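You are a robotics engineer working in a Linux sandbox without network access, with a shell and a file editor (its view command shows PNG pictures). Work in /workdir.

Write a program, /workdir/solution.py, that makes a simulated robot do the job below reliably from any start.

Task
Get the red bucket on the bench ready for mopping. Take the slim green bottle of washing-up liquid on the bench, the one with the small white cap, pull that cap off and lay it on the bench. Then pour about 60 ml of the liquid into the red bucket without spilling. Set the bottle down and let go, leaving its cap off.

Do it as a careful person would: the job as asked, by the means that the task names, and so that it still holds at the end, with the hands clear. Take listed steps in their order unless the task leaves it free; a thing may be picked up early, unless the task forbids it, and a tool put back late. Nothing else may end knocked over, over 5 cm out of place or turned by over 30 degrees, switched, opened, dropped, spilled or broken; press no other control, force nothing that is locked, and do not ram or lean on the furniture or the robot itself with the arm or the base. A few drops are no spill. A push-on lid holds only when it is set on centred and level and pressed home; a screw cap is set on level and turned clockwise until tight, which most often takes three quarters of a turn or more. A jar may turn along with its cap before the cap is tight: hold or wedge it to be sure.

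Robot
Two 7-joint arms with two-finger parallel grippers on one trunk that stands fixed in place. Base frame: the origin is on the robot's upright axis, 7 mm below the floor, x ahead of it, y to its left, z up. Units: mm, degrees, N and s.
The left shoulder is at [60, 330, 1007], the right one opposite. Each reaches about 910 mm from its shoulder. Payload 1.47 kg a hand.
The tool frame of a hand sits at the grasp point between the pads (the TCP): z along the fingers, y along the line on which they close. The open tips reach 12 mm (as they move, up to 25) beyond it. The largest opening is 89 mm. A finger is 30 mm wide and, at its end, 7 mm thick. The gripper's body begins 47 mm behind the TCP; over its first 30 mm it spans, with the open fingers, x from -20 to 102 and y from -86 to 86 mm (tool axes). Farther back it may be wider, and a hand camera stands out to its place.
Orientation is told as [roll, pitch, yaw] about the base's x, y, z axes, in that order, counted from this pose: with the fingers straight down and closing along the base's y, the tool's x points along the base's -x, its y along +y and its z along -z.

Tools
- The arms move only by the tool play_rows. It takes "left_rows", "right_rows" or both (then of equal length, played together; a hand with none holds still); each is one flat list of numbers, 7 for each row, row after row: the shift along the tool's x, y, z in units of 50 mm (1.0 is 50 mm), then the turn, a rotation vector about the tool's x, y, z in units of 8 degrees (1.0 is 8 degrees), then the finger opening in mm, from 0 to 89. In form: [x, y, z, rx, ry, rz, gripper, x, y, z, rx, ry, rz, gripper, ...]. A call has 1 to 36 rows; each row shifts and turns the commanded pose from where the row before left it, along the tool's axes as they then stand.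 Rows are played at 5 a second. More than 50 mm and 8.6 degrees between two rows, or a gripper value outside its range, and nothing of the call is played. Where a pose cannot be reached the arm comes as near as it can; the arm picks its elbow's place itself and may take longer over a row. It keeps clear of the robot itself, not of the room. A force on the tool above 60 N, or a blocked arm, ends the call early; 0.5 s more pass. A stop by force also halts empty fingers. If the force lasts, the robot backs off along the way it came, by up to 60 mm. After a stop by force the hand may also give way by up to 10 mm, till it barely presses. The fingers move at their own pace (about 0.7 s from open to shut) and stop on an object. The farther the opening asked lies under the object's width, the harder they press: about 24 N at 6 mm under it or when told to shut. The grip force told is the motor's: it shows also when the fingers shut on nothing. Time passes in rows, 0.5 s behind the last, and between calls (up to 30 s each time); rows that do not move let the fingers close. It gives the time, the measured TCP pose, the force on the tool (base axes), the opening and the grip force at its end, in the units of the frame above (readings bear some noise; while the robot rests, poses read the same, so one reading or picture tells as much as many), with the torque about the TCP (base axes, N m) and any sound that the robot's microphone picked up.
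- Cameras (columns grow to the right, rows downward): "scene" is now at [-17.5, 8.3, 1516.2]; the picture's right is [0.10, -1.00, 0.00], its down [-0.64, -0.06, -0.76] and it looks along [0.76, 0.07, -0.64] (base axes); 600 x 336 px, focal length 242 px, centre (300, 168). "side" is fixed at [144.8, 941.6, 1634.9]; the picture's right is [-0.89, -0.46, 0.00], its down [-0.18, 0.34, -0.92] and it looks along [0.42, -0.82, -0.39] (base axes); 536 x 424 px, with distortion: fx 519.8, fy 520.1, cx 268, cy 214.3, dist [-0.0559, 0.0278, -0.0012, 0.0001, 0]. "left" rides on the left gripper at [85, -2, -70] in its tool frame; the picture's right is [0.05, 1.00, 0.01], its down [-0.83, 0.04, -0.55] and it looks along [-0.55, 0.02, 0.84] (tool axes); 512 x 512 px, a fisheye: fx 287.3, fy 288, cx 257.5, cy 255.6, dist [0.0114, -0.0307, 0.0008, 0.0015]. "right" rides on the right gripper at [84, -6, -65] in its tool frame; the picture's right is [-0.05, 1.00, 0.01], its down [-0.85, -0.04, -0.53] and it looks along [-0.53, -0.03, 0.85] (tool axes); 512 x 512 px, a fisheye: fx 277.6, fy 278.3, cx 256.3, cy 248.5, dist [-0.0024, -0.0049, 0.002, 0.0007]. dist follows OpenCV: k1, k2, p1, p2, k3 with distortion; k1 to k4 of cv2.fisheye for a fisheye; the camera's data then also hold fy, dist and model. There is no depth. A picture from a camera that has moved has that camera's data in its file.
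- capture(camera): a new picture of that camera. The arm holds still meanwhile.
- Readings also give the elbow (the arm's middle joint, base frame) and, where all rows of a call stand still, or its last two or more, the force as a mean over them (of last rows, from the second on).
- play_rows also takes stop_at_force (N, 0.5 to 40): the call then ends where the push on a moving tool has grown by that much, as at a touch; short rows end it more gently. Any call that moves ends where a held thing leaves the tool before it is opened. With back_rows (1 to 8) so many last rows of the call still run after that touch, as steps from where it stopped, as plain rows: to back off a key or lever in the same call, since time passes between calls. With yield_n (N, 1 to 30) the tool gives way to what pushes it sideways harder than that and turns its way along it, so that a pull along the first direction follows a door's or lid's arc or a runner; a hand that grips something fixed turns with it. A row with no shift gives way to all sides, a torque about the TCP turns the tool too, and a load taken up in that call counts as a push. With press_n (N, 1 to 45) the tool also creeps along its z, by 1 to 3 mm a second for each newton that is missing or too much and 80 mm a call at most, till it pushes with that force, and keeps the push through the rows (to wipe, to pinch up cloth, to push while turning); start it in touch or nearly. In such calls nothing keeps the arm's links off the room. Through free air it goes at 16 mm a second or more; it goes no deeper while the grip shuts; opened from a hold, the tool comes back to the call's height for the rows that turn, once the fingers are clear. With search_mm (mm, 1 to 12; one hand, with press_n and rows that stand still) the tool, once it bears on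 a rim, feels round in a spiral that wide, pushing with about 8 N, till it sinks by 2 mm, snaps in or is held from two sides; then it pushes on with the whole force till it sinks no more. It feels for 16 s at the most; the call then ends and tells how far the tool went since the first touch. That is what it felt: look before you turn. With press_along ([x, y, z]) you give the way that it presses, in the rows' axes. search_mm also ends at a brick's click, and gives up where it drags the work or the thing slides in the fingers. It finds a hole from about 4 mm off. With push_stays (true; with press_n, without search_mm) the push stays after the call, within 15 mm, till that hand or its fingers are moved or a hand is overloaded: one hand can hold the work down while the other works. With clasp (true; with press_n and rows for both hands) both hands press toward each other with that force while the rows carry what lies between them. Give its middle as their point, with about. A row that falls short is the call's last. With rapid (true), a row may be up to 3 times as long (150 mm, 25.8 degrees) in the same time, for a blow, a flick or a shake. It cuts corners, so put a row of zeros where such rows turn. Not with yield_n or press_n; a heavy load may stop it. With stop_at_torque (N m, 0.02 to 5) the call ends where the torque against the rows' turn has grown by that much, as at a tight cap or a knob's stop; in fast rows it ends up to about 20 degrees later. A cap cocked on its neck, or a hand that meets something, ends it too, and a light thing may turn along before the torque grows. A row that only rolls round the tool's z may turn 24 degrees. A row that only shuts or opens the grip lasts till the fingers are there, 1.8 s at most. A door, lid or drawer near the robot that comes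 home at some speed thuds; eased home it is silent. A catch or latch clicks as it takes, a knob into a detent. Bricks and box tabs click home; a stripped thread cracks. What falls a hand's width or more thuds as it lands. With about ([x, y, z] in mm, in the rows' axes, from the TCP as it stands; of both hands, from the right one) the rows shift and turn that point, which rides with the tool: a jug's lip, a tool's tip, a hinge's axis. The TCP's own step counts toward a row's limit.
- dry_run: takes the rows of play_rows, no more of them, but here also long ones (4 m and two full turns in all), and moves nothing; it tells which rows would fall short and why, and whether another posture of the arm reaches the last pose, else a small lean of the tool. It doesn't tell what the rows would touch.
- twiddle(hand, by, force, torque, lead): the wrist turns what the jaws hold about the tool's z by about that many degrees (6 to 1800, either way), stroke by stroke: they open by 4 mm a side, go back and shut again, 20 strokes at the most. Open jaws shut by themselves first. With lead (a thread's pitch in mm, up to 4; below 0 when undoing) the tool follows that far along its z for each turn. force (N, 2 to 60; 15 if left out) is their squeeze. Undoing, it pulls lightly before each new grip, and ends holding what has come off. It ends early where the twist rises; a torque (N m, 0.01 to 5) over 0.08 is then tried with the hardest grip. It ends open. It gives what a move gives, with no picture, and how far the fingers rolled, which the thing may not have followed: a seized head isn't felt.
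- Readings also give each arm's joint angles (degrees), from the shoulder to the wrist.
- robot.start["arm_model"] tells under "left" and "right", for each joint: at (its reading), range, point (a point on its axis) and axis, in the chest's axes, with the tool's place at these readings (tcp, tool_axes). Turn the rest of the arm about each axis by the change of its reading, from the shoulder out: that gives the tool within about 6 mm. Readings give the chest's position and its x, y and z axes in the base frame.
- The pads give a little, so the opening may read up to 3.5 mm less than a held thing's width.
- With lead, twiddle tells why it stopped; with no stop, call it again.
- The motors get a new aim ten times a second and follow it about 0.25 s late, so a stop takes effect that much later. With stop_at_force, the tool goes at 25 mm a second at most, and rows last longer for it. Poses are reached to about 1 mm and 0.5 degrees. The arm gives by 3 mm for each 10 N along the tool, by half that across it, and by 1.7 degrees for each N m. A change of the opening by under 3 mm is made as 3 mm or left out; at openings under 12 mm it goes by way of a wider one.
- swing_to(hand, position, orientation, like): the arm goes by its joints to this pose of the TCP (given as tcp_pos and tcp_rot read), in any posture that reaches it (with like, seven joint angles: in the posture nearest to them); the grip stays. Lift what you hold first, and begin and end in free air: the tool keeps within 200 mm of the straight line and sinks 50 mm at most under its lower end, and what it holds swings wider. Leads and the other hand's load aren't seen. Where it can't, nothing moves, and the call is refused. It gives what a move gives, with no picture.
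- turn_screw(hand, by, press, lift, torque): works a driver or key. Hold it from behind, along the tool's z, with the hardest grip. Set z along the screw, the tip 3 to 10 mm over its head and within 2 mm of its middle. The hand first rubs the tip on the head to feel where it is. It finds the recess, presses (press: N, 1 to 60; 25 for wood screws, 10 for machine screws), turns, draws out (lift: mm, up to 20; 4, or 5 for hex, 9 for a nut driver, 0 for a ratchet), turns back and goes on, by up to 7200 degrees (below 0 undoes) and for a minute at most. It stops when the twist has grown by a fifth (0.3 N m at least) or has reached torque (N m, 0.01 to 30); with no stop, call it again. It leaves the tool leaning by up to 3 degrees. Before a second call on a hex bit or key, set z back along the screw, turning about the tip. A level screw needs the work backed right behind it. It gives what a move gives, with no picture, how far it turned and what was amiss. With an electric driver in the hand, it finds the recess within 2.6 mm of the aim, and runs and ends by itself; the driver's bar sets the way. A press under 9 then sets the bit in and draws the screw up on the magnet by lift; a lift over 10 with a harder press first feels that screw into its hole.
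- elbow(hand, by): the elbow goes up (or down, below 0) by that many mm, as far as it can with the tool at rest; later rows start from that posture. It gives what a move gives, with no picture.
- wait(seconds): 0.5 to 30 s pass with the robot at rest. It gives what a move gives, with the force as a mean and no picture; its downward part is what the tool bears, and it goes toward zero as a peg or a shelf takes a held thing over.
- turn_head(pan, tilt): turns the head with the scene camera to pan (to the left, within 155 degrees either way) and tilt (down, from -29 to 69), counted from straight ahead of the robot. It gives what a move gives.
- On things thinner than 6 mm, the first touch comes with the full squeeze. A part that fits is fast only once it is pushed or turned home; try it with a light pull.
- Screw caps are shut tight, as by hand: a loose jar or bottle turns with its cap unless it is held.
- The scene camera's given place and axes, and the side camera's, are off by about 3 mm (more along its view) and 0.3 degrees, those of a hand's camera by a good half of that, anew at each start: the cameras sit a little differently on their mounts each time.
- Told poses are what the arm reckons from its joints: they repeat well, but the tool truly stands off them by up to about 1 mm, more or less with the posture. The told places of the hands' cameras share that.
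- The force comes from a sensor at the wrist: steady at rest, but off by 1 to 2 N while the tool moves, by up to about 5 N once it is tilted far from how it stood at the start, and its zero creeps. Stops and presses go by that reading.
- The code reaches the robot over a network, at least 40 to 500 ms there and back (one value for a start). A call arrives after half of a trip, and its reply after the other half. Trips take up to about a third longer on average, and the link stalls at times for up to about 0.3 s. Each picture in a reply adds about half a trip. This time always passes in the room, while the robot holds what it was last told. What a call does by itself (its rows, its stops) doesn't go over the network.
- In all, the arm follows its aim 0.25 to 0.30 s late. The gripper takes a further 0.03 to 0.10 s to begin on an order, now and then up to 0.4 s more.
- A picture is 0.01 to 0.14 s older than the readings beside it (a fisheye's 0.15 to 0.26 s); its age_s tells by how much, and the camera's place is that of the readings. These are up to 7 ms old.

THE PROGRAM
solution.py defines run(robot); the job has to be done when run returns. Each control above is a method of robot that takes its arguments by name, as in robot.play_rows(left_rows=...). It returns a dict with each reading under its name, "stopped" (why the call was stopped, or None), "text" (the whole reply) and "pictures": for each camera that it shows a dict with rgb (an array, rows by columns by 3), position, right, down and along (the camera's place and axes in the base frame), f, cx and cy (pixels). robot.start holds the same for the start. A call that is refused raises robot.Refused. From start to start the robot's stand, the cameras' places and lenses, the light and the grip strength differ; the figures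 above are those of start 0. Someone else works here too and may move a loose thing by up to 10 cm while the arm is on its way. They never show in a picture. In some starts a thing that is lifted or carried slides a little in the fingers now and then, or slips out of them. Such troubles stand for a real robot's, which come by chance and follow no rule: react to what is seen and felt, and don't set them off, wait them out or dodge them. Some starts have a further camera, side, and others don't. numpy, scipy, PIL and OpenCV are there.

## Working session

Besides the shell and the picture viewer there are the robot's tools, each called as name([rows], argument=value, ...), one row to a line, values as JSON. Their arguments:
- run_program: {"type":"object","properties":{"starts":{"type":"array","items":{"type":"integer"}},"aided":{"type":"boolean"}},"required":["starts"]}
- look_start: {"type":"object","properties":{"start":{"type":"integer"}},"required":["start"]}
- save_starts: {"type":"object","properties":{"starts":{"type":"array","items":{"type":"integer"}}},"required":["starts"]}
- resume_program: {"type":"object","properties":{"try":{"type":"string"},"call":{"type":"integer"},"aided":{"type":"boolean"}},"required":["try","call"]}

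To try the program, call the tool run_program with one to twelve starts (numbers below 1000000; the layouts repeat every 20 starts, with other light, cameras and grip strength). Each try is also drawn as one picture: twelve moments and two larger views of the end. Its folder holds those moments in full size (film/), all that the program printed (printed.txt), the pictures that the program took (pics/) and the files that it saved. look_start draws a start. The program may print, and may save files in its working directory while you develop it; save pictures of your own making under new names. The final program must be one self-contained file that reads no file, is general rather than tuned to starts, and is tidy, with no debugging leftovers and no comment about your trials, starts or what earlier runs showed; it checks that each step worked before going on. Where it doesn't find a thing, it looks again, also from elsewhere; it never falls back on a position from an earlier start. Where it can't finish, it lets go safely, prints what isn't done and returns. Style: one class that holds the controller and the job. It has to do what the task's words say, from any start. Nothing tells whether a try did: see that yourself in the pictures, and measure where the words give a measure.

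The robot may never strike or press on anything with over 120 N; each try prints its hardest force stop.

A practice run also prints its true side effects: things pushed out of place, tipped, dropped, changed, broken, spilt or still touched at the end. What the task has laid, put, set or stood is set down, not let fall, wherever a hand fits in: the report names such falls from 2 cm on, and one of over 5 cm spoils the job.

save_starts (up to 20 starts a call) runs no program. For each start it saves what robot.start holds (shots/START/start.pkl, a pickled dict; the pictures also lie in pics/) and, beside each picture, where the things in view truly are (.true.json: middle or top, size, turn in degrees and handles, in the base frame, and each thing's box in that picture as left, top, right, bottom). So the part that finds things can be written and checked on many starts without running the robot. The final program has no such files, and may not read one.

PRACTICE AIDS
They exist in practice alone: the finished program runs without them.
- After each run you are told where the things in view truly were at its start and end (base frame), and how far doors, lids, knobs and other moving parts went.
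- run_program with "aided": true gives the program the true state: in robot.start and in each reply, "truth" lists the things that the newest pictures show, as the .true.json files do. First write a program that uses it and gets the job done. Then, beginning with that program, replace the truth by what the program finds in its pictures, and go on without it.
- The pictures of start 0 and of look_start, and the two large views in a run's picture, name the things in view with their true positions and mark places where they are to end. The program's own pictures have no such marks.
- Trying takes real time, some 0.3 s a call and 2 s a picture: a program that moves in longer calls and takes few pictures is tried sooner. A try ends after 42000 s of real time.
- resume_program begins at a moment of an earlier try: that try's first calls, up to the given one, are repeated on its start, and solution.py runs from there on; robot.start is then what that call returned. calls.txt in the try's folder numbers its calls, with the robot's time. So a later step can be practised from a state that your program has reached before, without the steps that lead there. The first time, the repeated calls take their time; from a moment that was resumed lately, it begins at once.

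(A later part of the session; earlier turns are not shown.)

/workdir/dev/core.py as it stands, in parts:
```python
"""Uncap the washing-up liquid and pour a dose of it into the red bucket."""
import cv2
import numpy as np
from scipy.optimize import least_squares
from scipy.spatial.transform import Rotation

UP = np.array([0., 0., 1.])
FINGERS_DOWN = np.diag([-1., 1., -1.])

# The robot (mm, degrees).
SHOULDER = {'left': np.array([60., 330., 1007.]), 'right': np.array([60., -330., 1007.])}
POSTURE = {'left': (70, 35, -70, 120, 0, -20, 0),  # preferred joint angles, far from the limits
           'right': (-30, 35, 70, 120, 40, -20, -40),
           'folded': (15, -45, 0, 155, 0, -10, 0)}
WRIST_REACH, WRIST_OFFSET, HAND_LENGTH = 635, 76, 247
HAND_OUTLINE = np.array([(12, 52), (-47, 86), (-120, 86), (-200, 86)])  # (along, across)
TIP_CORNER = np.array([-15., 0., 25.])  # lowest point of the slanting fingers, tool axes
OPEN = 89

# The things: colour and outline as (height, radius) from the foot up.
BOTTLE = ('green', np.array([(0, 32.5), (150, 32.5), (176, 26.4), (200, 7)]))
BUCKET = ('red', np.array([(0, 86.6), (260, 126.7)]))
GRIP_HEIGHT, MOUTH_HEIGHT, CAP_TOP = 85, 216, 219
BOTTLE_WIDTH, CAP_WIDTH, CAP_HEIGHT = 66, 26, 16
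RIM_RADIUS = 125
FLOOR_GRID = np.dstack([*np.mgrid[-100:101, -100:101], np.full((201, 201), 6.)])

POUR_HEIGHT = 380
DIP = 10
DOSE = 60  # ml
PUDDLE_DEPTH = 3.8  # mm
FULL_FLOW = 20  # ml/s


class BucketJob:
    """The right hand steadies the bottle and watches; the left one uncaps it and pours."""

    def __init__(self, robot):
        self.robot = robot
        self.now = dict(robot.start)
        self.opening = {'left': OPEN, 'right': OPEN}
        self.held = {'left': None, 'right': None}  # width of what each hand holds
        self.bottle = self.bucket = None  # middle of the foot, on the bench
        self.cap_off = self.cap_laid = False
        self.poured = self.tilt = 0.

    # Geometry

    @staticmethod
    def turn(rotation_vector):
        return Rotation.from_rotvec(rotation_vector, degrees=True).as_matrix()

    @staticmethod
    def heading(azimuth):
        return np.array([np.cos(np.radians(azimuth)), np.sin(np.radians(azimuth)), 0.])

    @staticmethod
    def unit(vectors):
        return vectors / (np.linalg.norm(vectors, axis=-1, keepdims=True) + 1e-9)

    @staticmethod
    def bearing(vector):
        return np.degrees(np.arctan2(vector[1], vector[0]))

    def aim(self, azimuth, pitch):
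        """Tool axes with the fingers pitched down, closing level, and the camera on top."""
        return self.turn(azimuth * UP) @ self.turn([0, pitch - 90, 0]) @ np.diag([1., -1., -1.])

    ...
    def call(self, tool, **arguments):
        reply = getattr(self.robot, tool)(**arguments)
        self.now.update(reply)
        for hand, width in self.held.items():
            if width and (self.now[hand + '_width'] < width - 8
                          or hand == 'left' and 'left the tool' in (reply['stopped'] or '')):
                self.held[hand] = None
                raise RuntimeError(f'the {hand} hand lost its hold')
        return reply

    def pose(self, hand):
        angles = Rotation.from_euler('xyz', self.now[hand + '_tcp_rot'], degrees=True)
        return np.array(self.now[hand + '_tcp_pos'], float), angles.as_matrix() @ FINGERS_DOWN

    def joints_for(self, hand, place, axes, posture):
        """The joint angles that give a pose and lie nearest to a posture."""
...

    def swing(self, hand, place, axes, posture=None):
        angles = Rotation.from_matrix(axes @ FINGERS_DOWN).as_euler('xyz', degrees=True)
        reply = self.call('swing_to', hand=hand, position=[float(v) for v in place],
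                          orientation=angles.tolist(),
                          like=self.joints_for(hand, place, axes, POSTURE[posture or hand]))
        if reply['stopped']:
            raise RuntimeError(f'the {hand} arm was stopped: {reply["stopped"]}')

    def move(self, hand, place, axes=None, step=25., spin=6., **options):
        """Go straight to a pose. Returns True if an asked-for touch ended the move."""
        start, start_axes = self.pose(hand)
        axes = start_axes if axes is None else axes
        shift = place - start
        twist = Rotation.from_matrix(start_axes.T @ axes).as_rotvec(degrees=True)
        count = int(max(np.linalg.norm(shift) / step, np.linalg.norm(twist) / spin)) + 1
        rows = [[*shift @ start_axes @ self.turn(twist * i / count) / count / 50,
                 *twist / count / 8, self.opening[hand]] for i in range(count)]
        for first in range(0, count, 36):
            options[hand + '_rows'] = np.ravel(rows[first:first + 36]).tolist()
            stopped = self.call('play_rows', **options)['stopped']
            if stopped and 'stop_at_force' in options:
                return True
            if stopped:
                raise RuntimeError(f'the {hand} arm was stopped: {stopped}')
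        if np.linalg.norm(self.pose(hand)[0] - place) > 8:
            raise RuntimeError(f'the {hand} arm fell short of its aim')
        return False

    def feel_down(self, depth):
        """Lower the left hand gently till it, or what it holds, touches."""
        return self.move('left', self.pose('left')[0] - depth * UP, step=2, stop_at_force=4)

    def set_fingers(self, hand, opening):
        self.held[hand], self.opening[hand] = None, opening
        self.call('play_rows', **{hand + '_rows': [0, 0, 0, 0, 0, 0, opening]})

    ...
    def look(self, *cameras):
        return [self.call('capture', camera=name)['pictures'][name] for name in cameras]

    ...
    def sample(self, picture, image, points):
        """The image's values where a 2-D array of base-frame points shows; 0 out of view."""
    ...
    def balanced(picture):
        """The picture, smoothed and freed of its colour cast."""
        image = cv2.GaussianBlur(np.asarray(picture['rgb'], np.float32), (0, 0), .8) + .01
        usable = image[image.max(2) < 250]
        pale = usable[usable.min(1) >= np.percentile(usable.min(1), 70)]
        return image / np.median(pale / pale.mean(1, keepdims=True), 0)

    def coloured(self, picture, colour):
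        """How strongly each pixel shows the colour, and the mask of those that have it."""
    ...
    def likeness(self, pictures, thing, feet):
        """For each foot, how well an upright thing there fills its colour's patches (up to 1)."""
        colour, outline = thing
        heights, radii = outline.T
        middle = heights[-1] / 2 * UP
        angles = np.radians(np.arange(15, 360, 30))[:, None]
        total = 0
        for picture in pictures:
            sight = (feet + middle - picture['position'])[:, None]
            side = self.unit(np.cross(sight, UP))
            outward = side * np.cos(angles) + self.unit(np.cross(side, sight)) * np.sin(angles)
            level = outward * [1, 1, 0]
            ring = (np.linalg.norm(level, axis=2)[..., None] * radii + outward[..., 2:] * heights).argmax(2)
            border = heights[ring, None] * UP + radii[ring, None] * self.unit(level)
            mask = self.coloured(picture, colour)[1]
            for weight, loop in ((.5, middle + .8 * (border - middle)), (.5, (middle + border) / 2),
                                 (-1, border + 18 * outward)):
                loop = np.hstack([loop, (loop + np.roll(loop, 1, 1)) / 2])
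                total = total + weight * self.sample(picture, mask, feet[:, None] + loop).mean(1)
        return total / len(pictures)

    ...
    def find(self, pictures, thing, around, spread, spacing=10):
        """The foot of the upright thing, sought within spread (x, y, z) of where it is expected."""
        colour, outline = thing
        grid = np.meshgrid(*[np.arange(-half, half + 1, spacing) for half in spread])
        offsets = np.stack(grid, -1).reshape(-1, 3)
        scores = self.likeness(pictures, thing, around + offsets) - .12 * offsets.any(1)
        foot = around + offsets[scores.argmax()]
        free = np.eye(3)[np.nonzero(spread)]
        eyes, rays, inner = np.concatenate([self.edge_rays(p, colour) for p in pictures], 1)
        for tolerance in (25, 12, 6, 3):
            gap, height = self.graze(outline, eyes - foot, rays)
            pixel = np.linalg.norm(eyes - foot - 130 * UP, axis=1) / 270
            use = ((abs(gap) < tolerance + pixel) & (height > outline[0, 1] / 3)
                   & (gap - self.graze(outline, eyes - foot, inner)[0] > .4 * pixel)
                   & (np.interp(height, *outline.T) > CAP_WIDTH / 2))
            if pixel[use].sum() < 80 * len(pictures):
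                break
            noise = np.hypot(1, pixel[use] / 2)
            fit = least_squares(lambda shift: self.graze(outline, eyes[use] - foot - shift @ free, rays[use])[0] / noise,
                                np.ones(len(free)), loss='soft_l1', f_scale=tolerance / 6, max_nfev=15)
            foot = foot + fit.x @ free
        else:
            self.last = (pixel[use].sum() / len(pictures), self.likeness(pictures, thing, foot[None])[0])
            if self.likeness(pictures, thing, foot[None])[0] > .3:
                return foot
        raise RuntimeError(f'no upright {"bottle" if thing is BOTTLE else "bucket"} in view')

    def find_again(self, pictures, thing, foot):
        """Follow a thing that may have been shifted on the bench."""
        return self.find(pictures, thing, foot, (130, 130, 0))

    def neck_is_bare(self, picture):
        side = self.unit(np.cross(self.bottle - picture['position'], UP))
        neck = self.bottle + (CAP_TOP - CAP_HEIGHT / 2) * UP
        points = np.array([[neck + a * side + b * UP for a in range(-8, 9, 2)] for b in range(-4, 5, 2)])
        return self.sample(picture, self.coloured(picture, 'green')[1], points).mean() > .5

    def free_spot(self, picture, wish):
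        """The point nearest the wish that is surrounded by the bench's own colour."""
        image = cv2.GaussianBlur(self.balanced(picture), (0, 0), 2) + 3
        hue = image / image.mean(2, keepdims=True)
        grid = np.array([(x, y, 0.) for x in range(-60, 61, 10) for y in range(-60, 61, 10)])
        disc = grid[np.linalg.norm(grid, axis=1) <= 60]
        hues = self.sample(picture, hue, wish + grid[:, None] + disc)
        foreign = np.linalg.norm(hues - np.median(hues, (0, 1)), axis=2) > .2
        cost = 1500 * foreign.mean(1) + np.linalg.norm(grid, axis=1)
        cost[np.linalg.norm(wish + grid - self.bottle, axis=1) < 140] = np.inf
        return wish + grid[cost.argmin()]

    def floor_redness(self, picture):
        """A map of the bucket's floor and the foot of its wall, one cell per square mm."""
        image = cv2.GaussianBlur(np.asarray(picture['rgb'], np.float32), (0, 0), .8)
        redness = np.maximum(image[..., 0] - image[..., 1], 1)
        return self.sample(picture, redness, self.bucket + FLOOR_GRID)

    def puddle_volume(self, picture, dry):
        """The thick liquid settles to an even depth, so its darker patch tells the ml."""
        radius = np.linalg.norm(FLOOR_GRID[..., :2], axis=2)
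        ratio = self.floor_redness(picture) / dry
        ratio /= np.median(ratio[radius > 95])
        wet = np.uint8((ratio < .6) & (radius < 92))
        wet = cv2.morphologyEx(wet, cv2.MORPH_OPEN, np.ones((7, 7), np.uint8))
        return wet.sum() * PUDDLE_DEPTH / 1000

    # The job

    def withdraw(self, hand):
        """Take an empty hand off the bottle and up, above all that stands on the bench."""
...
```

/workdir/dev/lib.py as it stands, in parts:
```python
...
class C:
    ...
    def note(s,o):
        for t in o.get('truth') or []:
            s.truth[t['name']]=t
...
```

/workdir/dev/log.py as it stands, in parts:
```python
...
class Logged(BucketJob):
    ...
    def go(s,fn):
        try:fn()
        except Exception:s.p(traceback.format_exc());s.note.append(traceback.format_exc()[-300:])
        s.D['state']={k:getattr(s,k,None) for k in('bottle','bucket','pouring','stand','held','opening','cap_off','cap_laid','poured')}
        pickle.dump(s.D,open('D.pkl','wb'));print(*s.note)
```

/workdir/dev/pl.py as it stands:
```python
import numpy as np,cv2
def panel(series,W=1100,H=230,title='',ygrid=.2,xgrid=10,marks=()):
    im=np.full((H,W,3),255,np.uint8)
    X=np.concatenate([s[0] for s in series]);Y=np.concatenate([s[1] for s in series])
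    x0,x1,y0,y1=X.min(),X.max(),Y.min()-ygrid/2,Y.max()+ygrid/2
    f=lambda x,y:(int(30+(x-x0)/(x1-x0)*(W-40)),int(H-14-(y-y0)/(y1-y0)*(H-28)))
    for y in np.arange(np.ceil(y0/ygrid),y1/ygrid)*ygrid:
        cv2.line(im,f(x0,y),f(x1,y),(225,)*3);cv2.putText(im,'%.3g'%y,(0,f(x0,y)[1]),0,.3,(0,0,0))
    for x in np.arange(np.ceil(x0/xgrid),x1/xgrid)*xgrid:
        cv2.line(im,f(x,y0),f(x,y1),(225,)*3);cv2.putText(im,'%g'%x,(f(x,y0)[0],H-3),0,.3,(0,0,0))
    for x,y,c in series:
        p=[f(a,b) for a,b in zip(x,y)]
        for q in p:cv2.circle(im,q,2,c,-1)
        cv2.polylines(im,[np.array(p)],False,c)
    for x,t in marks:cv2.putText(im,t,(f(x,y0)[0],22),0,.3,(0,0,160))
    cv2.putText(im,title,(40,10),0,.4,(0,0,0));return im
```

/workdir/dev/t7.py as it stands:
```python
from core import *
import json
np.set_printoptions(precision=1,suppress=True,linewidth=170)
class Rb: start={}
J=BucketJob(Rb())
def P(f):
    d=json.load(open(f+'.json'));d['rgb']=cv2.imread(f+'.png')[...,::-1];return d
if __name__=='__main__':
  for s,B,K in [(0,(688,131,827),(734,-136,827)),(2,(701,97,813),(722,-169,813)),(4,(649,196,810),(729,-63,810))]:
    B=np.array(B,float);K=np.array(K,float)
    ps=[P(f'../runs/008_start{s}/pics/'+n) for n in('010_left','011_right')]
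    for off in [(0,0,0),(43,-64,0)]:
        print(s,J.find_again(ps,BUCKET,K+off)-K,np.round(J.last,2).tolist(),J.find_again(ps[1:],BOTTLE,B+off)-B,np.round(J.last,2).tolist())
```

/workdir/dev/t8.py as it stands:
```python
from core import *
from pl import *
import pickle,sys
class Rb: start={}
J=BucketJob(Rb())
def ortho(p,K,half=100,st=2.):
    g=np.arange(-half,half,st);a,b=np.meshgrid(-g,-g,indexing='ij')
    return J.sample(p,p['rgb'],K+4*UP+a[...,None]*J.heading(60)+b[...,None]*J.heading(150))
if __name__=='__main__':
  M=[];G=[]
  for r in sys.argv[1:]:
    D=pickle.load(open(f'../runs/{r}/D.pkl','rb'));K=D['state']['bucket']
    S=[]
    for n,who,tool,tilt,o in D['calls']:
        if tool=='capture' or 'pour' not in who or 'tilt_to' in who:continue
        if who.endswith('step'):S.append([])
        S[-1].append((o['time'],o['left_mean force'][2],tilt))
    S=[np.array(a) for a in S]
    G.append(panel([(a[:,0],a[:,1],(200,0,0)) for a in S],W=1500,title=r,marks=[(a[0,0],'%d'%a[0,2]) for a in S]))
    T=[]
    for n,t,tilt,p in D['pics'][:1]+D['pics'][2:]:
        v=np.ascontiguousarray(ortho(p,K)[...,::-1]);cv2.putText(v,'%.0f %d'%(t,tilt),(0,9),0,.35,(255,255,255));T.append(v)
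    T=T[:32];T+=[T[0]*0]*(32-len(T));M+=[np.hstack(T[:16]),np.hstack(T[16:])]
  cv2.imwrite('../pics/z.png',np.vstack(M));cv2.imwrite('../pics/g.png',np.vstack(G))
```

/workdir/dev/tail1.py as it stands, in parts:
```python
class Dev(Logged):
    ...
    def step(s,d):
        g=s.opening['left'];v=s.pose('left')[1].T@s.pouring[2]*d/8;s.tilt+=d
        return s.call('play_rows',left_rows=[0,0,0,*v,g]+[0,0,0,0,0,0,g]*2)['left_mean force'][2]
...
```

View /workdir/pics/z.png

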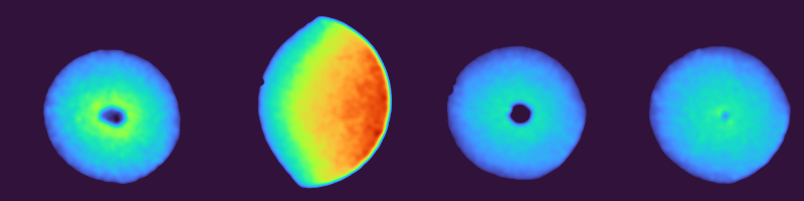

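```bash
cd /workdir/dev; cat > t13.py <<'EOF'
from t8 import *
rad=np.linalg.norm(FLOOR_GRID[...,:2],axis=2);X=[]
for r in sys.argv[1:]:
    D=pickle.load(open(f'../runs/{r}/D.pkl','rb'));K=J.bucket=D['state']['bucket'];P=[p[3] for p in D['pics']]
    if len(D.get('weigh',[]))<2:continue
    ra=J.floor_redness(P[-1])/J.floor_redness(P[0]);ra/=np.median(ra[rad>95]);wet=cv2.morphologyEx(np.uint8((ra<.6)&(rad<92)),cv2.MORPH_OPEN,np.ones((7,7),np.uint8))
    d=cv2.distanceTransform(wet|(rad>80),cv2.DIST_L2,5)[wet>0];W=[];E=0
    for F in D['weigh'][:1]+D['weigh'][-1:]:
        w=(F[0:-1:2,2]+F[2::2,2])/2-F[1::2,2];w=w[abs(w-np.median(w))<.6];W.append(w.mean());E+=w.var()*1.33/len(w)
    g=(W[0]-W[1])/.00981;e=np.sqrt(E)/.00981;X.append([len(d)/1000,d.sum()/1000,g,e])
    print(r,'area %.1f meand %.1f centre %s model %.1f weighed %.1f+-%.1f'%(len(d)/1000,d.mean(),np.round(FLOOR_GRID[wet>0].mean(0)[:2]),(2.4+.045*d).sum()/1000,g,e))
X=np.array(X);print(np.linalg.lstsq(X[:,:2]/X[:,3:],X[:,2]/X[:,3],rcond=None)[:2])
EOF
python3 t13.py 010_start{0,3,12,13}
cat > t14.py <<'EOF'
from t7 import *
import pickle,glob
GRID=np.dstack([*np.mgrid[-240:241:1.5,-240:241:1.5],np.zeros((321,321))])
def ring(a,r0,r1):
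    r=np.hypot(*np.mgrid[-r1:r1+.1:1.5,-r1:r1+.1:1.5]);k=np.float32((r>=r0)&(r<=r1));return cv2.filter2D(a,-1,k/k.sum())
def cap(p,c):
    v=J.sample(p,J.balanced(p),c+16*UP+GRID)+3;L=np.log(v.mean(2))
    gx,gy=[cv2.Sobel(L,cv2.CV_32F,*k) for k in((1,0),(0,1))];g=np.hypot(gx,gy)
    sat=ring(np.ptp(v,axis=2)/v.mean(2),0,9)
    lg=np.log(g+.03)
    s=np.minimum(ring(lg,10.5,15),ring(lg,18,30)+.3)-ring(lg,0,7.5)+2*np.minimum(ring(L,0,9)-ring(L,15,24),.25)
    s*=(sat<.35)&(ring(L,0,9)>np.median(L)-.7)
    return s,v
T=[]
for f in sorted(glob.glob('../runs/006*/S.pkl')):
    S=pickle.load(open(f,'rb'));p,t=S['laid','left'];T.append((p,np.array(t['washing-up liquid cap']['centre'])-8*UP))
d='../runs/010_start13/pics/';fs=sorted(glob.glob(d+'*_left.png'));print([f[-12:] for f in fs])
T+=[(P(f[:-4]),np.array([741,183,812.])) for f in fs[4:7]]
M=[]
for p,c in T:
    s,v=cap(p,c);r=np.linalg.norm(GRID,axis=2);i=np.unravel_index(s.argmax(),s.shape)
    print('%.2f %.2f'%(s[r<12].max(),s[r>25].max()),GRID[i][:2],end=' | ');v=np.ascontiguousarray(np.clip(v,0,255).astype(np.uint8)[...,::-1])
    j=np.unravel_index((s*(r>25)).argmax(),s.shape);cv2.circle(v,(int(j[1]),int(j[0])),12,(0,0,255));M.append(cv2.resize(v,(260,260)))
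cv2.imwrite('../pics/z.png',np.vstack([np.hstack(M[k:k+5]) for k in(0,5,10)]))
EOF
python3 t14.py
```

```text
010_start0 area 15.1 meand 29.4 centre [16. 12.] model 56.1 weighed 57.3+-3.3
010_start3 area 17.8 meand 48.3 centre [ 2. 23.] model 81.4 weighed 79.9+-3.1
010_start12 area 15.4 meand 29.4 centre [13. 14.] model 57.3 weighed 51.4+-2.2
010_start13 area 15.9 meand 32.4 centre [13. 16.] model 61.2 weighed 56.2+-4.6
(array([1.86157649, 0.05431879]), array([3.24089816]))
['000_left.png', '005_left.png', '012_left.png', '020_left.png', '045_left.png', '052_left.png', '055_left.png', '058_left.png']
3.29 2.86 [ 1.5 -4.5] | 3.25 2.31 [1.5 0. ] | 2.93 2.25 [-1.5 -1.5] | 3.46 2.60 [0.  1.5] | 3.12 2.74 [-3.  -1.5] | 3.56 3.13 [-1.5  0. ] | 3.20 2.77 [0. 0.] | 3.17 2.67 [-1.5 -1.5] | 3.07 2.35 [0.  1.5] | 3.22 2.49 [ 1.5 -1.5] | 3.03 2.50 [ 0.  -1.5] | 3.05 2.41 [-1.5 -3. ] | -0.04 1.63 [ -6.  -37.5] | 0.36 2.93 [-240.   -76.5] | 0.22 2.50 [-240.  -214.5] | 
```

View /workdir/pics/z.png

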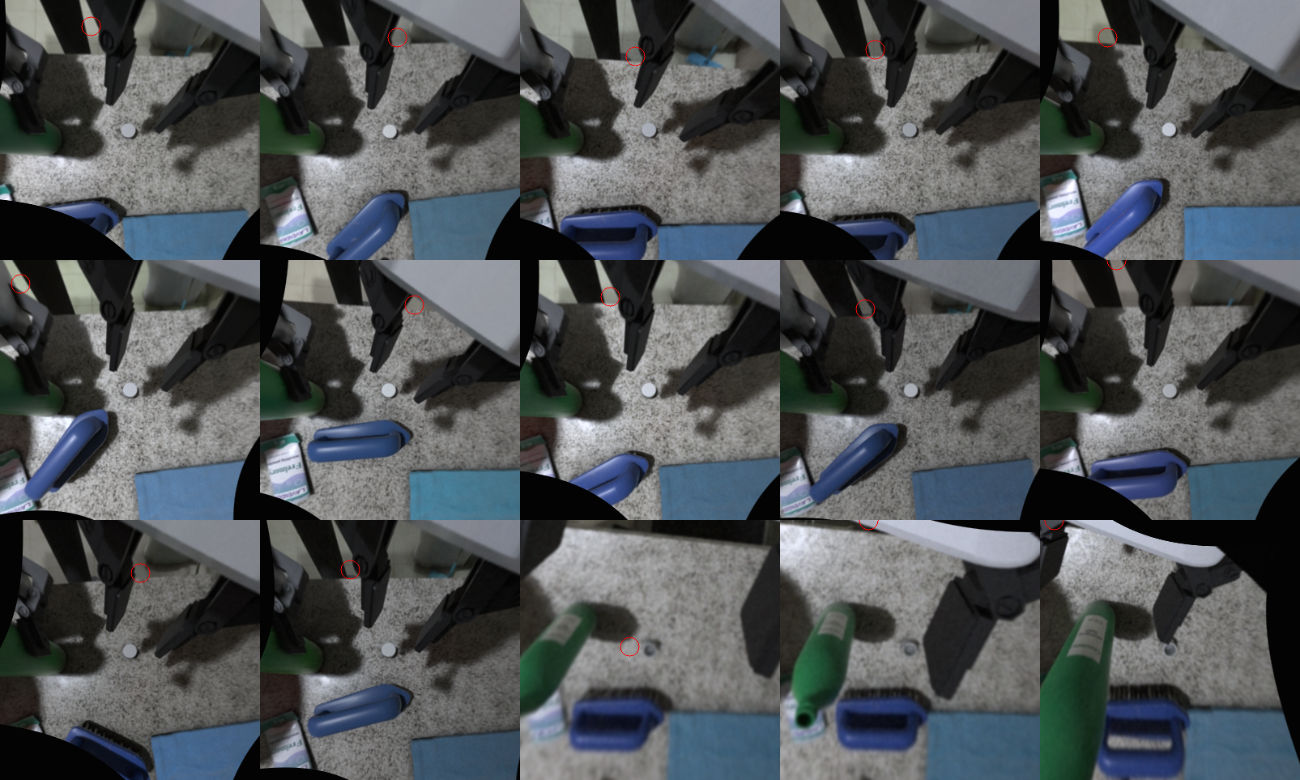

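```bash
cd /workdir/dev; cp core.py core_v1.py; python3 - <<'EOF'
s=open('core.py').read()
head='''"""Uncap the washing-up liquid and pour a dose of it into the red bucket."""
from itertools import product

import cv2
import numpy as np
from scipy.optimize import least_squares
from scipy.spatial.transform import Rotation

UP = np.array([0., 0., 1.])
LEVEL = np.array([1., 1., 0.])
FINGERS_DOWN = np.diag([-1., 1., -1.])

# The robot (mm, degrees; points of the hand in tool axes).
SHOULDER = {'left': np.array([60., 330., 1007.]), 'right': np.array([60., -330., 1007.])}
WRIST_REACH, WRIST_OFFSET, HAND_LENGTH = 645, 76, 247
FOLDED = (15, -35, 0, 150, 0, -20, 0)  # postures, as joint angles
ELBOW_IN = (60, 35, -60, 110, 0, 0, 0)
ELBOW_OUT = (-30, 35, 70, 120, 40, -20, -40)
HAND_POINTS = np.array([*product((-15, 15), (-50, 50), (20,)), (100, 0, -60),
                        *product((-37, 37), range(-86, 87, 43), (-47, -100, -150, -200))])
TIP_CORNER = np.array([-15., 0., 25.])  # the lowest point of slanting fingers
OPEN = 89

# The things: name, colour and outline as (height, radius) from the foot up.
BOTTLE = ('bottle', 'green', np.array([(0, 32.5), (150, 32.5), (176, 26.4), (200, 7)]))
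BUCKET = ('bucket', 'red', np.array([(0, 86.6), (260, 126.7)]))
BOTTLE_WIDTH, MOUTH_HEIGHT = 66, 216
CAP_WIDTH, CAP_HEIGHT, CAP_TOP = 26, 16, 219
RIM_RADIUS, RIM_HEIGHT, FLOOR_RADIUS = 125, 260, 86

# The job (heights over the bench).
GRIP_HEIGHT, GRIP_PITCH = 85, 12
CLEAR_HEIGHT, POUR_HEIGHT = 330, 380
CARRY_TILT, FIRST_TILT, LAST_TILT, DIP = 45, 60, 110, 10
DOSE, DOSE_MARGIN = 60, 2.5  # ml
FULL_FLOW = 20  # ml/s
PUDDLE_EDGE, PUDDLE_SLOPE = 1.9, .052  # depth at the free edge (mm), and its rise per mm inward


class BucketJob:
    """The right hand steadies the bottle and watches; the left one uncaps it and pours."""

    def __init__(self, robot):
        self.robot = robot
        self.troubles = (RuntimeError, robot.Refused)
        self.now = dict(robot.start)
        self.opening = {'left': OPEN, 'right': OPEN}
        self.held = {'left': None, 'right': None}  # the width of what each hand holds
        self.bottle = self.bucket = None  # the middle of the foot, on the bench
        self.stand = None  # the left hand's pose that sets the bottle down
        self.pouring = None  # its place, its axes with the bottle upright, and the tipping axis
        self.tilt = 0.
        self.bare_bench = self.dry_floor = None  # views to compare later ones with
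        self.cap_off = self.cap_laid = False
        self.poured = 0.

'''
mid=s[s.index("    # Geometry"):s.index("    def find_again")]
mid=mid.replace("colour, outline = thing\n        heights","_, colour, outline = thing\n        heights").replace("colour, outline = thing\n        grid","name, colour, outline = thing\n        grid").replace('{"bottle" if thing is BOTTLE else "bucket"}','{name}').replace("[1, 1, 0]","LEVEL")
mid=mid.replace('''    def aim(self''','''    @staticmethod
    def square(half, spacing=1):
        """A level grid of offsets."""
        steps = np.arange(-half, half + 1., spacing)
        return np.dstack(np.meshgrid(steps, steps, 0.))

    def aim(self''')
a=mid.index("        for hand, width in self.held");b=mid.index("    def pose(")
mid=mid[:a]+'''        stopped = reply.get('stopped') or ''
        for hand in self.held:
            empty = self.now[hand + '_width'] < self.opening[hand] + 2
            if self.held[hand] and (empty or f'{hand} hand' in stopped and 'left the tool' in stopped):
                self.held[hand] = None
                raise RuntimeError(f'the {hand} hand lost its hold')
        return reply

'''+mid[b:]
a=mid.index("    def swing(");b=mid.index("    def move(")
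mid=mid[:a]+'''    def swing(self, hand, place, axes, posture):
        """Go to a pose in free air by the joints, or else in a straight line."""
        angles = Rotation.from_matrix(axes @ FINGERS_DOWN).as_euler('xyz', degrees=True)
        try:
            reply = self.call('swing_to', hand=hand, position=place.tolist(), orientation=angles.tolist(),
                              like=self.joints_for(hand, place, axes, posture))
        except self.robot.Refused:
            self.move(hand, place, axes)
        else:
            if reply['stopped']:
                raise RuntimeError(f'the {hand} arm was stopped: {reply["stopped"]}')

'''+mid[b:]
a=mid.index("    def feel_down(");b=mid.index("    def set_fingers(")
mid=mid[:a]+'''    def feel_down(self, lowest):
        """Lower the left hand gently till it, or what it holds, rests on something."""
        load = self.now['left_force'][2]
        for _ in range(4):
            if not self.move('left', np.r_[self.pose('left')[0][:2], lowest], step=2, stop_at_force=4):
                break
            touch = self.pose('left')[0]
            self.move('left', touch - 1.5 * UP)
            if self.now['left_force'][2] > load + 1.5:
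                return touch
        raise RuntimeError('nothing was felt under the left hand')

'''+mid[b:]
rest='''    def find_again(self, pictures, thing, foot):
        """Follow a thing that may have been shifted on the bench."""
        return self.find(pictures, thing, foot, (130, 130, 0))

    def neck_is_bare(self, picture):
        side = self.unit(np.cross(self.bottle - picture['position'], UP))
        patch = self.square(4) @ [2 * side, UP, UP]
        neck = self.bottle + (CAP_TOP - CAP_HEIGHT / 2) * UP + patch
        return self.sample(picture, self.coloured(picture, 'green')[1], neck).mean() > .5

    def free_spot(self, picture, wish, spots):
        """The spot nearest the wish with only the bench's colour, or the bottle's, around it."""
        image = cv2.GaussianBlur(self.balanced(picture), (0, 0), 2) + 3
        disc = self.square(60, 10)
        around = np.array(spots)[:, None] + disc[np.linalg.norm(disc, axis=2) <= 60]
        hues = self.sample(picture, image / image.mean(2, keepdims=True), around)
        foreign = np.linalg.norm(hues - np.median(hues, (0, 1)), axis=2) > .2
        foreign &= self.sample(picture, self.coloured(picture, 'green')[1], around) == 0
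        return spots[np.argmin(1500 * foreign.mean(1) + np.linalg.norm(spots - wish, axis=1))]

    @staticmethod
    def ring_mean(image, inner, outer):
        radius = np.hypot(*np.mgrid[-outer:outer + 1, -outer:outer + 1])
        ring = np.float32((radius >= inner) & (radius <= outer))
        return cv2.filter2D(image, -1, ring / ring.sum())

    def cap_stands(self, picture, spot):
        """Whether the cap's smooth top shows on the speckled bench near the spot."""
        top = spot + CAP_HEIGHT * UP + self.square(50)
        light = np.log(self.sample(picture, self.balanced(picture), top).mean(2) + 3)
        roughness = np.log(np.hypot(*np.gradient(light)) + .003)
        contrast = self.ring_mean(roughness, 11, 15) - self.ring_mean(roughness, 0, 8)
        self.last = contrast[25:-25, 25:-25].max()
        return contrast[25:-25, 25:-25].max() > 1.5

    def new_patches(self, before, after):
        """Cap-sized places on the bench where two pictures from one viewpoint differ most."""
        points = self.bottle + self.square(400, 2)
        views = [self.sample(picture, self.balanced(picture), points) + 3 for picture in (before, after)]
        old, new = [np.log(view.mean(2)) for view in views]
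        grey = np.all([np.ptp(view, axis=2) < .4 * view.mean(2) for view in views], 0)
        bench = cv2.erode(np.uint8(grey & (old > np.percentile(old, 80) - 1.2)), np.ones((9, 9))) > 0
        change = new - old - cv2.GaussianBlur(new - old, (0, 0), 12)
        change = np.maximum(abs(change) - np.hypot(*np.gradient(old)) - .03, 0)
        score = (self.ring_mean(change, 0, 9) - 3 * self.ring_mean(change, 14, 20)) * bench
        patches = []
        while len(patches) < 3 and score.max() > .01:
            self.last = score.max()
            patches.append(points.reshape(-1, 3)[score.argmax()])
            score[np.linalg.norm(points - patches[-1], axis=2) < 50] = 0
        return patches

    def floor_redness(self, picture):
        """A map of the bucket's floor and the foot of its wall, one cell per square mm."""
        image = cv2.GaussianBlur(np.asarray(picture['rgb'], np.float32), (0, 0), .8)
        floor = self.bucket + 6 * UP + self.square(100)
        return np.maximum(self.sample(picture, image[..., 0] - image[..., 1], floor), 1)

    def puddle(self, picture):
        """The volume (ml) and middle of the low, dark dome that the thick liquid settles into."""
        cells = self.square(100)
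        radius = np.linalg.norm(cells, axis=2)
        ratio = self.floor_redness(picture) / self.dry_floor
        ratio /= np.median(ratio[radius > FLOOR_RADIUS + 9])
        wet = np.uint8((ratio < .6) & (radius < FLOOR_RADIUS + 6))
        wet = cv2.morphologyEx(wet, cv2.MORPH_OPEN, np.ones((7, 7))) > 0
        if not wet.any():
            return 0., self.bucket
        inward = cv2.distanceTransform(np.uint8(wet | (radius > FLOOR_RADIUS - 6)), cv2.DIST_L2, 5)
        depth = PUDDLE_EDGE + PUDDLE_SLOPE * np.minimum(inward[wet], 2 * FLOOR_RADIUS)
        return depth.sum() / 1000, self.bucket + cells[wet].mean(0)

    # Ways in and out

    def approach(self, hand, place, slants, obstacles, margin=12):
        """Tool axes for the first (azimuth, pitch) that is in reach and clear of the obstacles."""
        for slant in slants:
            axes = self.aim(*slant)
            x, y, z = (place - SHOULDER[hand]) @ axes
            room = [WRIST_REACH - np.hypot(z - HAND_LENGTH, np.hypot(x, y) + WRIST_OFFSET * (slant[1] < 25))]
            for foot, radius, height in obstacles:
                x, y, z = (place - foot + HAND_POINTS @ axes.T).T
                room.append(np.maximum(np.hypot(x, y) - radius, z - height).min())
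            if min(room) > margin:
                return axes
        return None

    def side_approach(self, hand, foot, margin=12):
        azimuths = (15, 25, 35, 5, 45) if hand == 'right' else (-20, -30, -10, -40, -50, -60)
        return self.approach(hand, foot + GRIP_HEIGHT * UP, product(azimuths, [GRIP_PITCH]),
                             [(self.bucket, RIM_RADIUS, RIM_HEIGHT)], margin)

    def reaching_down(self, point):
        """The steepest tool axes with which the left hand comfortably reaches a point."""
        offset = (point - SHOULDER['left']) * LEVEL
        return self.aim(self.bearing(offset) - 10, np.interp(np.linalg.norm(offset), [680, 860], [72, 35]))

    def withdraw(self, hand):
        """Take an empty hand off the bottle and up, above all that stands on the bench."""
        place, axes = self.pose(hand)
        offset = place - self.bottle
        if offset[2] < MOUTH_HEIGHT and np.linalg.norm(offset * LEVEL) < 80:
            place = place - 95 * self.unit(axes[:, 2] * LEVEL) + 70 * UP
            self.move(hand, place, step=14)
        if offset[2] < CLEAR_HEIGHT - 10:
            self.move(hand, np.r_[place[:2], self.bottle[2] + CLEAR_HEIGHT])

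    def let_go(self):
        """Put down what the left hand carries and take both hands clear."""
        if self.held['left'] == BOTTLE_WIDTH:
            self.set_bottle_down()
        elif self.held['left'] and self.cap_off:
            self.feel_down(self.bottle[2])
        for hand in ('left', 'right'):
            if self.opening[hand] != OPEN:
                self.set_fingers(hand, OPEN)
            if self.bottle is not None:
                self.withdraw(hand)

    def survey(self):
        """Find bucket and bottle with three cameras, from other places if need be."""
        for pan, offset in ((0, (0, 0, 0)), (20, (0, 120, 80)), (-20, (0, -120, 80))):
            for hand, side in (('right', -1), ('left', 1)):
                self.swing(hand, np.add([470., 230 * side, 1200], offset), self.aim(-20 * side, 14), FOLDED)
            self.call('turn_head', pan=pan, tilt=38)
            pictures = self.look('left', 'right', 'scene')
            try:
                self.bucket = self.find(pictures, BUCKET, [700., 0, 820], (300, 540, 120), 20)
                self.bottle = self.find(pictures, BOTTLE, [680., 0, self.bucket[2]], (260, 540, 0))
                return pictures
            except RuntimeError as trouble:
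                print(f'Looking again: {trouble}.')
        raise RuntimeError('the bottle and the bucket were not both found standing')

    # The bottle

    def face_bottle(self, hand):
        """Bring the open hand in front of the bottle, till a fresh look shows it lined up."""
        for arrival in range(4):
            expected, axes = self.bottle, self.side_approach(hand, self.bottle, margin=6)
            if axes is None:
                raise RuntimeError(f'the {hand} hand cannot get at the bottle')
            ahead = self.unit(axes[:, 2] * LEVEL)
            if arrival == 0:
                self.swing(hand, self.bottle - 140 * ahead + CLEAR_HEIGHT * UP, axes,
                           ELBOW_OUT if hand == 'right' else FOLDED)
            else:
                self.move(hand, self.bottle - 100 * ahead + (GRIP_HEIGHT + 70) * UP, axes)
            pictures = self.look(hand, 'left' if hand == 'right' else 'right')
            self.bucket = self.find_again(pictures, BUCKET, self.bucket)
            self.bottle = self.find_again(pictures[:1], BOTTLE, self.bottle)
            if arrival and np.linalg.norm(self.bottle - expected) < 15:
                return pictures[0]
        raise RuntimeError('the bottle does not stay in its place')

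    def grasp_bottle(self, hand):
        ahead = self.unit(self.pose(hand)[1][:, 2] * LEVEL)
        self.move(hand, self.bottle - 65 * ahead + (GRIP_HEIGHT + 30) * UP, step=14)
        if np.linalg.norm(self.find_again(self.look(hand), BOTTLE, self.bottle) - self.bottle) > 10:
            raise RuntimeError('the bottle has shifted')
        self.move(hand, self.bottle - 4 * ahead + GRIP_HEIGHT * UP, step=12)
        self.grip(hand, BOTTLE_WIDTH)
        place, axes = self.pose(hand)
        across = axes[:, 1] * LEVEL
        self.bottle = self.bottle + (place - self.bottle) @ across * across

    def lift_bottle(self):
        unloaded = self.now['left_force'][2]
        self.grasp_bottle('left')
        self.stand, self.tilt = self.pose('left'), 0.
        self.move('left', self.stand[0] + 40 * UP, step=6)
        if self.now['left_force'][2] > unloaded - .8:
            raise RuntimeError('the bottle has not come up with the hand')

    def set_bottle_down(self):
        if self.tilt > CARRY_TILT:
            self.tilt_to(CARRY_TILT, spin=8)
        place, axes = self.stand
        height = self.pose('left')[0][2] - place[2]
        self.move('left', place + height * UP, axes, step=16, spin=4)
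        self.tilt = 0.
        if height > 75:
            self.move('left', place + 75 * UP, step=16)
        self.feel_down(place[2] - 25)
        self.set_fingers('left', OPEN)

    def make_room(self, picture):
        """Shift the bottle to the nearest free place at which both hands can work on it."""
        spots = [spot for spot in self.bottle + self.square(140, 20).reshape(-1, 3)
                 if all(self.side_approach(hand, spot, margin=22) is not None for hand in SHOULDER)]
        if not spots:
            raise RuntimeError('there is no room to work on the bottle')
        spot = self.free_spot(picture, self.bottle, spots)
        self.face_bottle('left')
        self.lift_bottle()
        self.stand = spot + GRIP_HEIGHT * UP, self.side_approach('left', spot)
        self.bottle = spot
        self.let_go()

    # The cap

    def pinch_cap(self, foot, axes):
        """Come down around the cap with the fingers' lowest corners level with its foot."""
        place = foot - axes @ TIP_CORNER - axes[:, 0] * LEVEL * np.interp(-axes[2, 2], [.5, .95], [-10, 11])
        self.move('left', place + 35 * UP, axes, step=15)
        self.set_fingers('left', CAP_WIDTH + 30)
        if self.move('left', place, step=4, stop_at_force=6) and self.pose('left')[0][2] > place[2] + 6:
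            raise RuntimeError('the fingers met something beside the cap')
        self.grip('left', CAP_WIDTH)

    def pull_cap(self):
        """Feel for the cap's top, pinch its side and pull it straight up."""
        axes = self.reaching_down(self.bottle)
        corner = axes @ TIP_CORNER
        on_top = self.bottle + CAP_TOP * UP - corner
        self.swing('left', on_top + 40 * UP - 50 * axes[:, 2], axes, ELBOW_IN)
        self.set_fingers('left', 0)
        self.move('left', on_top + 16 * UP, step=15)
        top = self.feel_down(on_top[2] - 16)[2] + corner[2]
        self.move('left', self.pose('left')[0] + 10 * UP)
        self.pinch_cap(np.r_[self.bottle[:2], top - CAP_HEIGHT - 2], axes)
        self.move('left', self.pose('left')[0] + 32 * UP, step=3)
        self.cap_off = True

    def cap_spot(self, picture):
        """A free place for the cap, a hand's breadth from the bottle on the left arm's side."""
        wish = self.bottle + [-25, 160, 0]
        spots = wish + self.square(50, 10).reshape(-1, 3)
        return self.free_spot(picture, wish, spots[np.linalg.norm(spots - self.bottle, axis=1) > 145])

    def lay_cap(self, spot, axes=None):
        """Set the cap down, let go and see from above whether it stands."""
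        height, axes = self.pose('left')[0][2], self.pose('left')[1] if axes is None else axes
        place = spot - 17 * axes[:, 2] * LEVEL + 29 * UP
        self.move('left', np.r_[place[:2], height], axes)
        self.move('left', place + 22 * UP)
        self.feel_down(place[2] - 15)
        self.set_fingers('left', CAP_WIDTH + 20)
        self.move('left', place + 40 * UP, step=10)
        self.move('left', place + 100 * UP, self.reaching_down(spot))
        self.cap_laid = self.cap_stands(*self.look('left'), spot)

    def uncap(self):
        self.swing('left', self.bottle + [-180, 230, 370], self.aim(-25, 14), FOLDED)
        if self.neck_is_bare(self.face_bottle('right')):
            self.cap_off = True
        else:
            self.grasp_bottle('right')
            spot = self.cap_spot(*self.look('left'))
            self.pull_cap()
            self.lay_cap(spot)
        self.let_go()

    # The dose

    def tilt_to(self, angle, spin=4.):
        place, axes, hinge = self.pouring
        self.move('left', place, self.turn(hinge * angle) @ axes, step=16, spin=spin)
        self.tilt = angle

    def bring_over_bucket(self):
        """Hold the bottle so that tipping it brings its mouth over the point returned."""
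        place, axes = self.stand
        place = np.r_[place[:2], self.bottle[2] + POUR_HEIGHT]
        self.move('left', place, step=16)
        if self.now['left_joint angles'][1] < 0:
            self.swing('left', place, axes, ELBOW_IN)
        pictures = self.look('right')
        self.bucket = self.find_again(pictures, BUCKET, self.bucket)
        grip_height = place[2] - self.find(pictures, BOTTLE, place - GRIP_HEIGHT * UP, (20, 20, 70))[2]
        if grip_height > GRIP_HEIGHT + 35:
            raise RuntimeError('the bottle has slid too far in the fingers')
        offset = (self.bucket - SHOULDER['left']) * LEVEL
        distance = np.linalg.norm(offset)
        target = self.bucket - np.interp(distance, [890, 1000], [0, 70]) * self.unit(offset)
        azimuth = self.bearing(offset) + np.interp(distance, [830, 950], [15, 40])
        place = target + (MOUTH_HEIGHT - grip_height) * self.heading(azimuth + 90) + POUR_HEIGHT * UP
        self.pouring = place - 8 * self.heading(azimuth), self.aim(azimuth, GRIP_PITCH), self.heading(azimuth)
        self.tilt_to(CARRY_TILT)
        return target

    def dip(self, advance, seconds):
        """Tip the bottle on for a moment and back within one call, and let the liquid settle."""
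        _, upright, hinge = self.pouring
        axis = hinge @ self.pose('left')[1]
        turns = [(DIP + advance) / 2] * 2 + [0] * round(5 * seconds) + [-DIP / 2] * 2 + [0] * 12
        rows = [[0, 0, 0, *axis * turn / 8, self.opening['left']] for turn in turns]
        wanted = self.tilt + advance
        stopped = self.call('play_rows', left_rows=np.ravel(rows).tolist())['stopped']
        self.tilt = Rotation.from_matrix(self.pose('left')[1] @ upright.T).as_rotvec(degrees=True) @ hinge
        if stopped or abs(self.tilt - wanted) > 3:
            raise RuntimeError('the bottle did not tip back')

    def look_into_bucket(self):
        pictures = self.look('right')
        if self.likeness(pictures, BUCKET, self.bucket[None])[0] < .7:
            raise RuntimeError('the bucket has shifted')
        return pictures[0]

    def pour(self, target):
        """Pour in dips too short to overshoot, measuring the puddle after each."""
        self.tilt_to(FIRST_TILT)
        picture = self.look_into_bucket()
        if self.dry_floor is None:
            self.dry_floor = self.floor_redness(picture)
        self.poured, advance = self.puddle(picture)[0], 0
        while self.poured < DOSE - DOSE_MARGIN and self.tilt < LAST_TILT:
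            before = self.poured
            seconds = np.clip((DOSE - before) / FULL_FLOW - .3, .2, 1.6)
            self.dip(advance, seconds)
            self.poured, middle = self.puddle(self.look_into_bucket())
            advance = np.interp((self.poured - before) / (seconds + .3), [1, 6, 14], [2, .5, -1])
            if before < 1 <= self.poured and np.linalg.norm(target - middle) > 12:
                self.pouring = (self.pouring[0] + target - middle, *self.pouring[1:])
                self.tilt_to(self.tilt)

    def dose(self):
        self.swing('right', self.bucket + 420 * UP - 112 * self.heading(60), self.aim(60, 20), ELBOW_OUT)
        if not self.neck_is_bare(self.face_bottle('left')) and not self.cap_laid:
            self.cap_off = False
            raise RuntimeError('the cap is still on')
        self.lift_bottle()
        self.pour(self.bring_over_bucket())
        self.let_go()

    # The whole job

    def work(self):
        """Do what is still to be done; the last survey leaves the hands clear and checks the bottle."""
        pictures = self.survey()
        if not self.cap_off:
            if self.side_approach('right', self.bottle) is None:
                self.make_room(pictures[0])
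                pictures = self.survey()
            self.bare_bench = pictures
            self.uncap()
        if self.poured < DOSE - DOSE_MARGIN:
            self.dose()
            self.survey()

    def attempt(self, step):
        try:
            step()
        except self.troubles as trouble:
            print(f'Trouble: {trouble}')
            return False
        return True

    def run(self):
        for _ in range(6):
            finished = self.attempt(self.work)
            if finished or not any(self.attempt(self.let_go) for _ in range(3)):
                break
        for done, lack in ((self.cap_off, 'the cap is not off'),
                           (self.cap_laid, 'the cap was not seen standing on the bench'),
                           (abs(self.poured - DOSE) < 10, f'the dose is not about {DOSE} ml'),
                           (finished, 'the bottle was not seen standing with the hands clear')):
            if not done:
                print(f'Not done: {lack}.')
        print(f'Poured about {self.poured:.0f} ml.')


def run(robot):
    BucketJob(robot).run()
'''
open('core.py','w').write(head+mid+rest)
EOF
sed -i 's/class Rb: start={}/class Rb: start={};Refused=OSError/' t*.py
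cat > tail2.py <<'EOF'
CYCLES=40
class Dev(Logged):
    W=()
    def weigh(s):
        """practice only: weigh the standing bottle by many lift/release cycles"""
        up=UP@s.pose('left')[1]*7/50;g=BOTTLE_WIDTH-14;F=[]
        row=lambda v,g:[*map(float,v),0,0,0,g]
        def rd(g):
            o=s.robot.play_rows(left_rows=row(0*up,g));F.append([*o['left_mean force'],*o['left_wrist_torque'],o['left_width']])
        rd(74)
        for i in range(CYCLES):
            s.robot.play_rows(left_rows=row(0*up,g)*4+row(up/2,g)*2);rd(g)
            s.robot.play_rows(left_rows=row(-up/2,g)*2+row(0*up,g)*2+row(0*up,74)*4+row(up/4,74)+row(0*up,74)+row(-up/4,74));rd(74)
        F=np.array(F);w=(F[0:-1:2,2]+F[2::2,2])/2-F[1::2,2];s.D.setdefault('weigh',[]).append(F)
        s.W+=(w[abs(w-np.median(w))<.6].mean(),)
        s.set_fingers('left',OPEN)
    def grip(s,h,w):
        if CYCLES and h=='left' and w>50 and s.cap_off and not s.W:s.weigh()
        super().grip(h,w)
    def set_bottle_down(s):
        super().set_bottle_down()
        if s.poured>0 and CYCLES:s.weigh();s.note.append('weighed %.1f g of %.0f'%((s.W[0]-s.W[-1])/.00981,s.W[0]/.00981))
    def puddle(s,*a):
        v,m=super().puddle(*a)
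        if v:s.note.append('%.0f:%.0f'%(s.tilt+DIP,v));s.p('   puddle',v,m-s.bucket)
        return v,m
    def cap_stands(s,*a):
        r=super().cap_stands(*a);s.note.append('cap %.2f'%s.last);return r
    def pour(s,t):
        s.keep=True
        try:super().pour(t)
        finally:s.keep=False;s.D['K']=s.bucket
def run(robot):
    d=Dev(robot);d.go(d.run)
EOF
cat core.py log.py tail2.py > ../solution.py; python3 -m pyflakes ../solution.py 2>&1 | head; python3 -c "
from t7 import *
print(J.square(4).shape,J.square(60,10).shape);J.bucket=np.array([754,-33,820.]);print(J.side_approach('right',np.array([675,213,820.])))"
```

```text
python3.13: No module named pyflakes
(9, 9, 3) (13, 13, 3)
[[ 0.2  0.4  0.9]
 [ 0.1 -0.9  0.4]
 [ 1.   0.  -0.2]]
```

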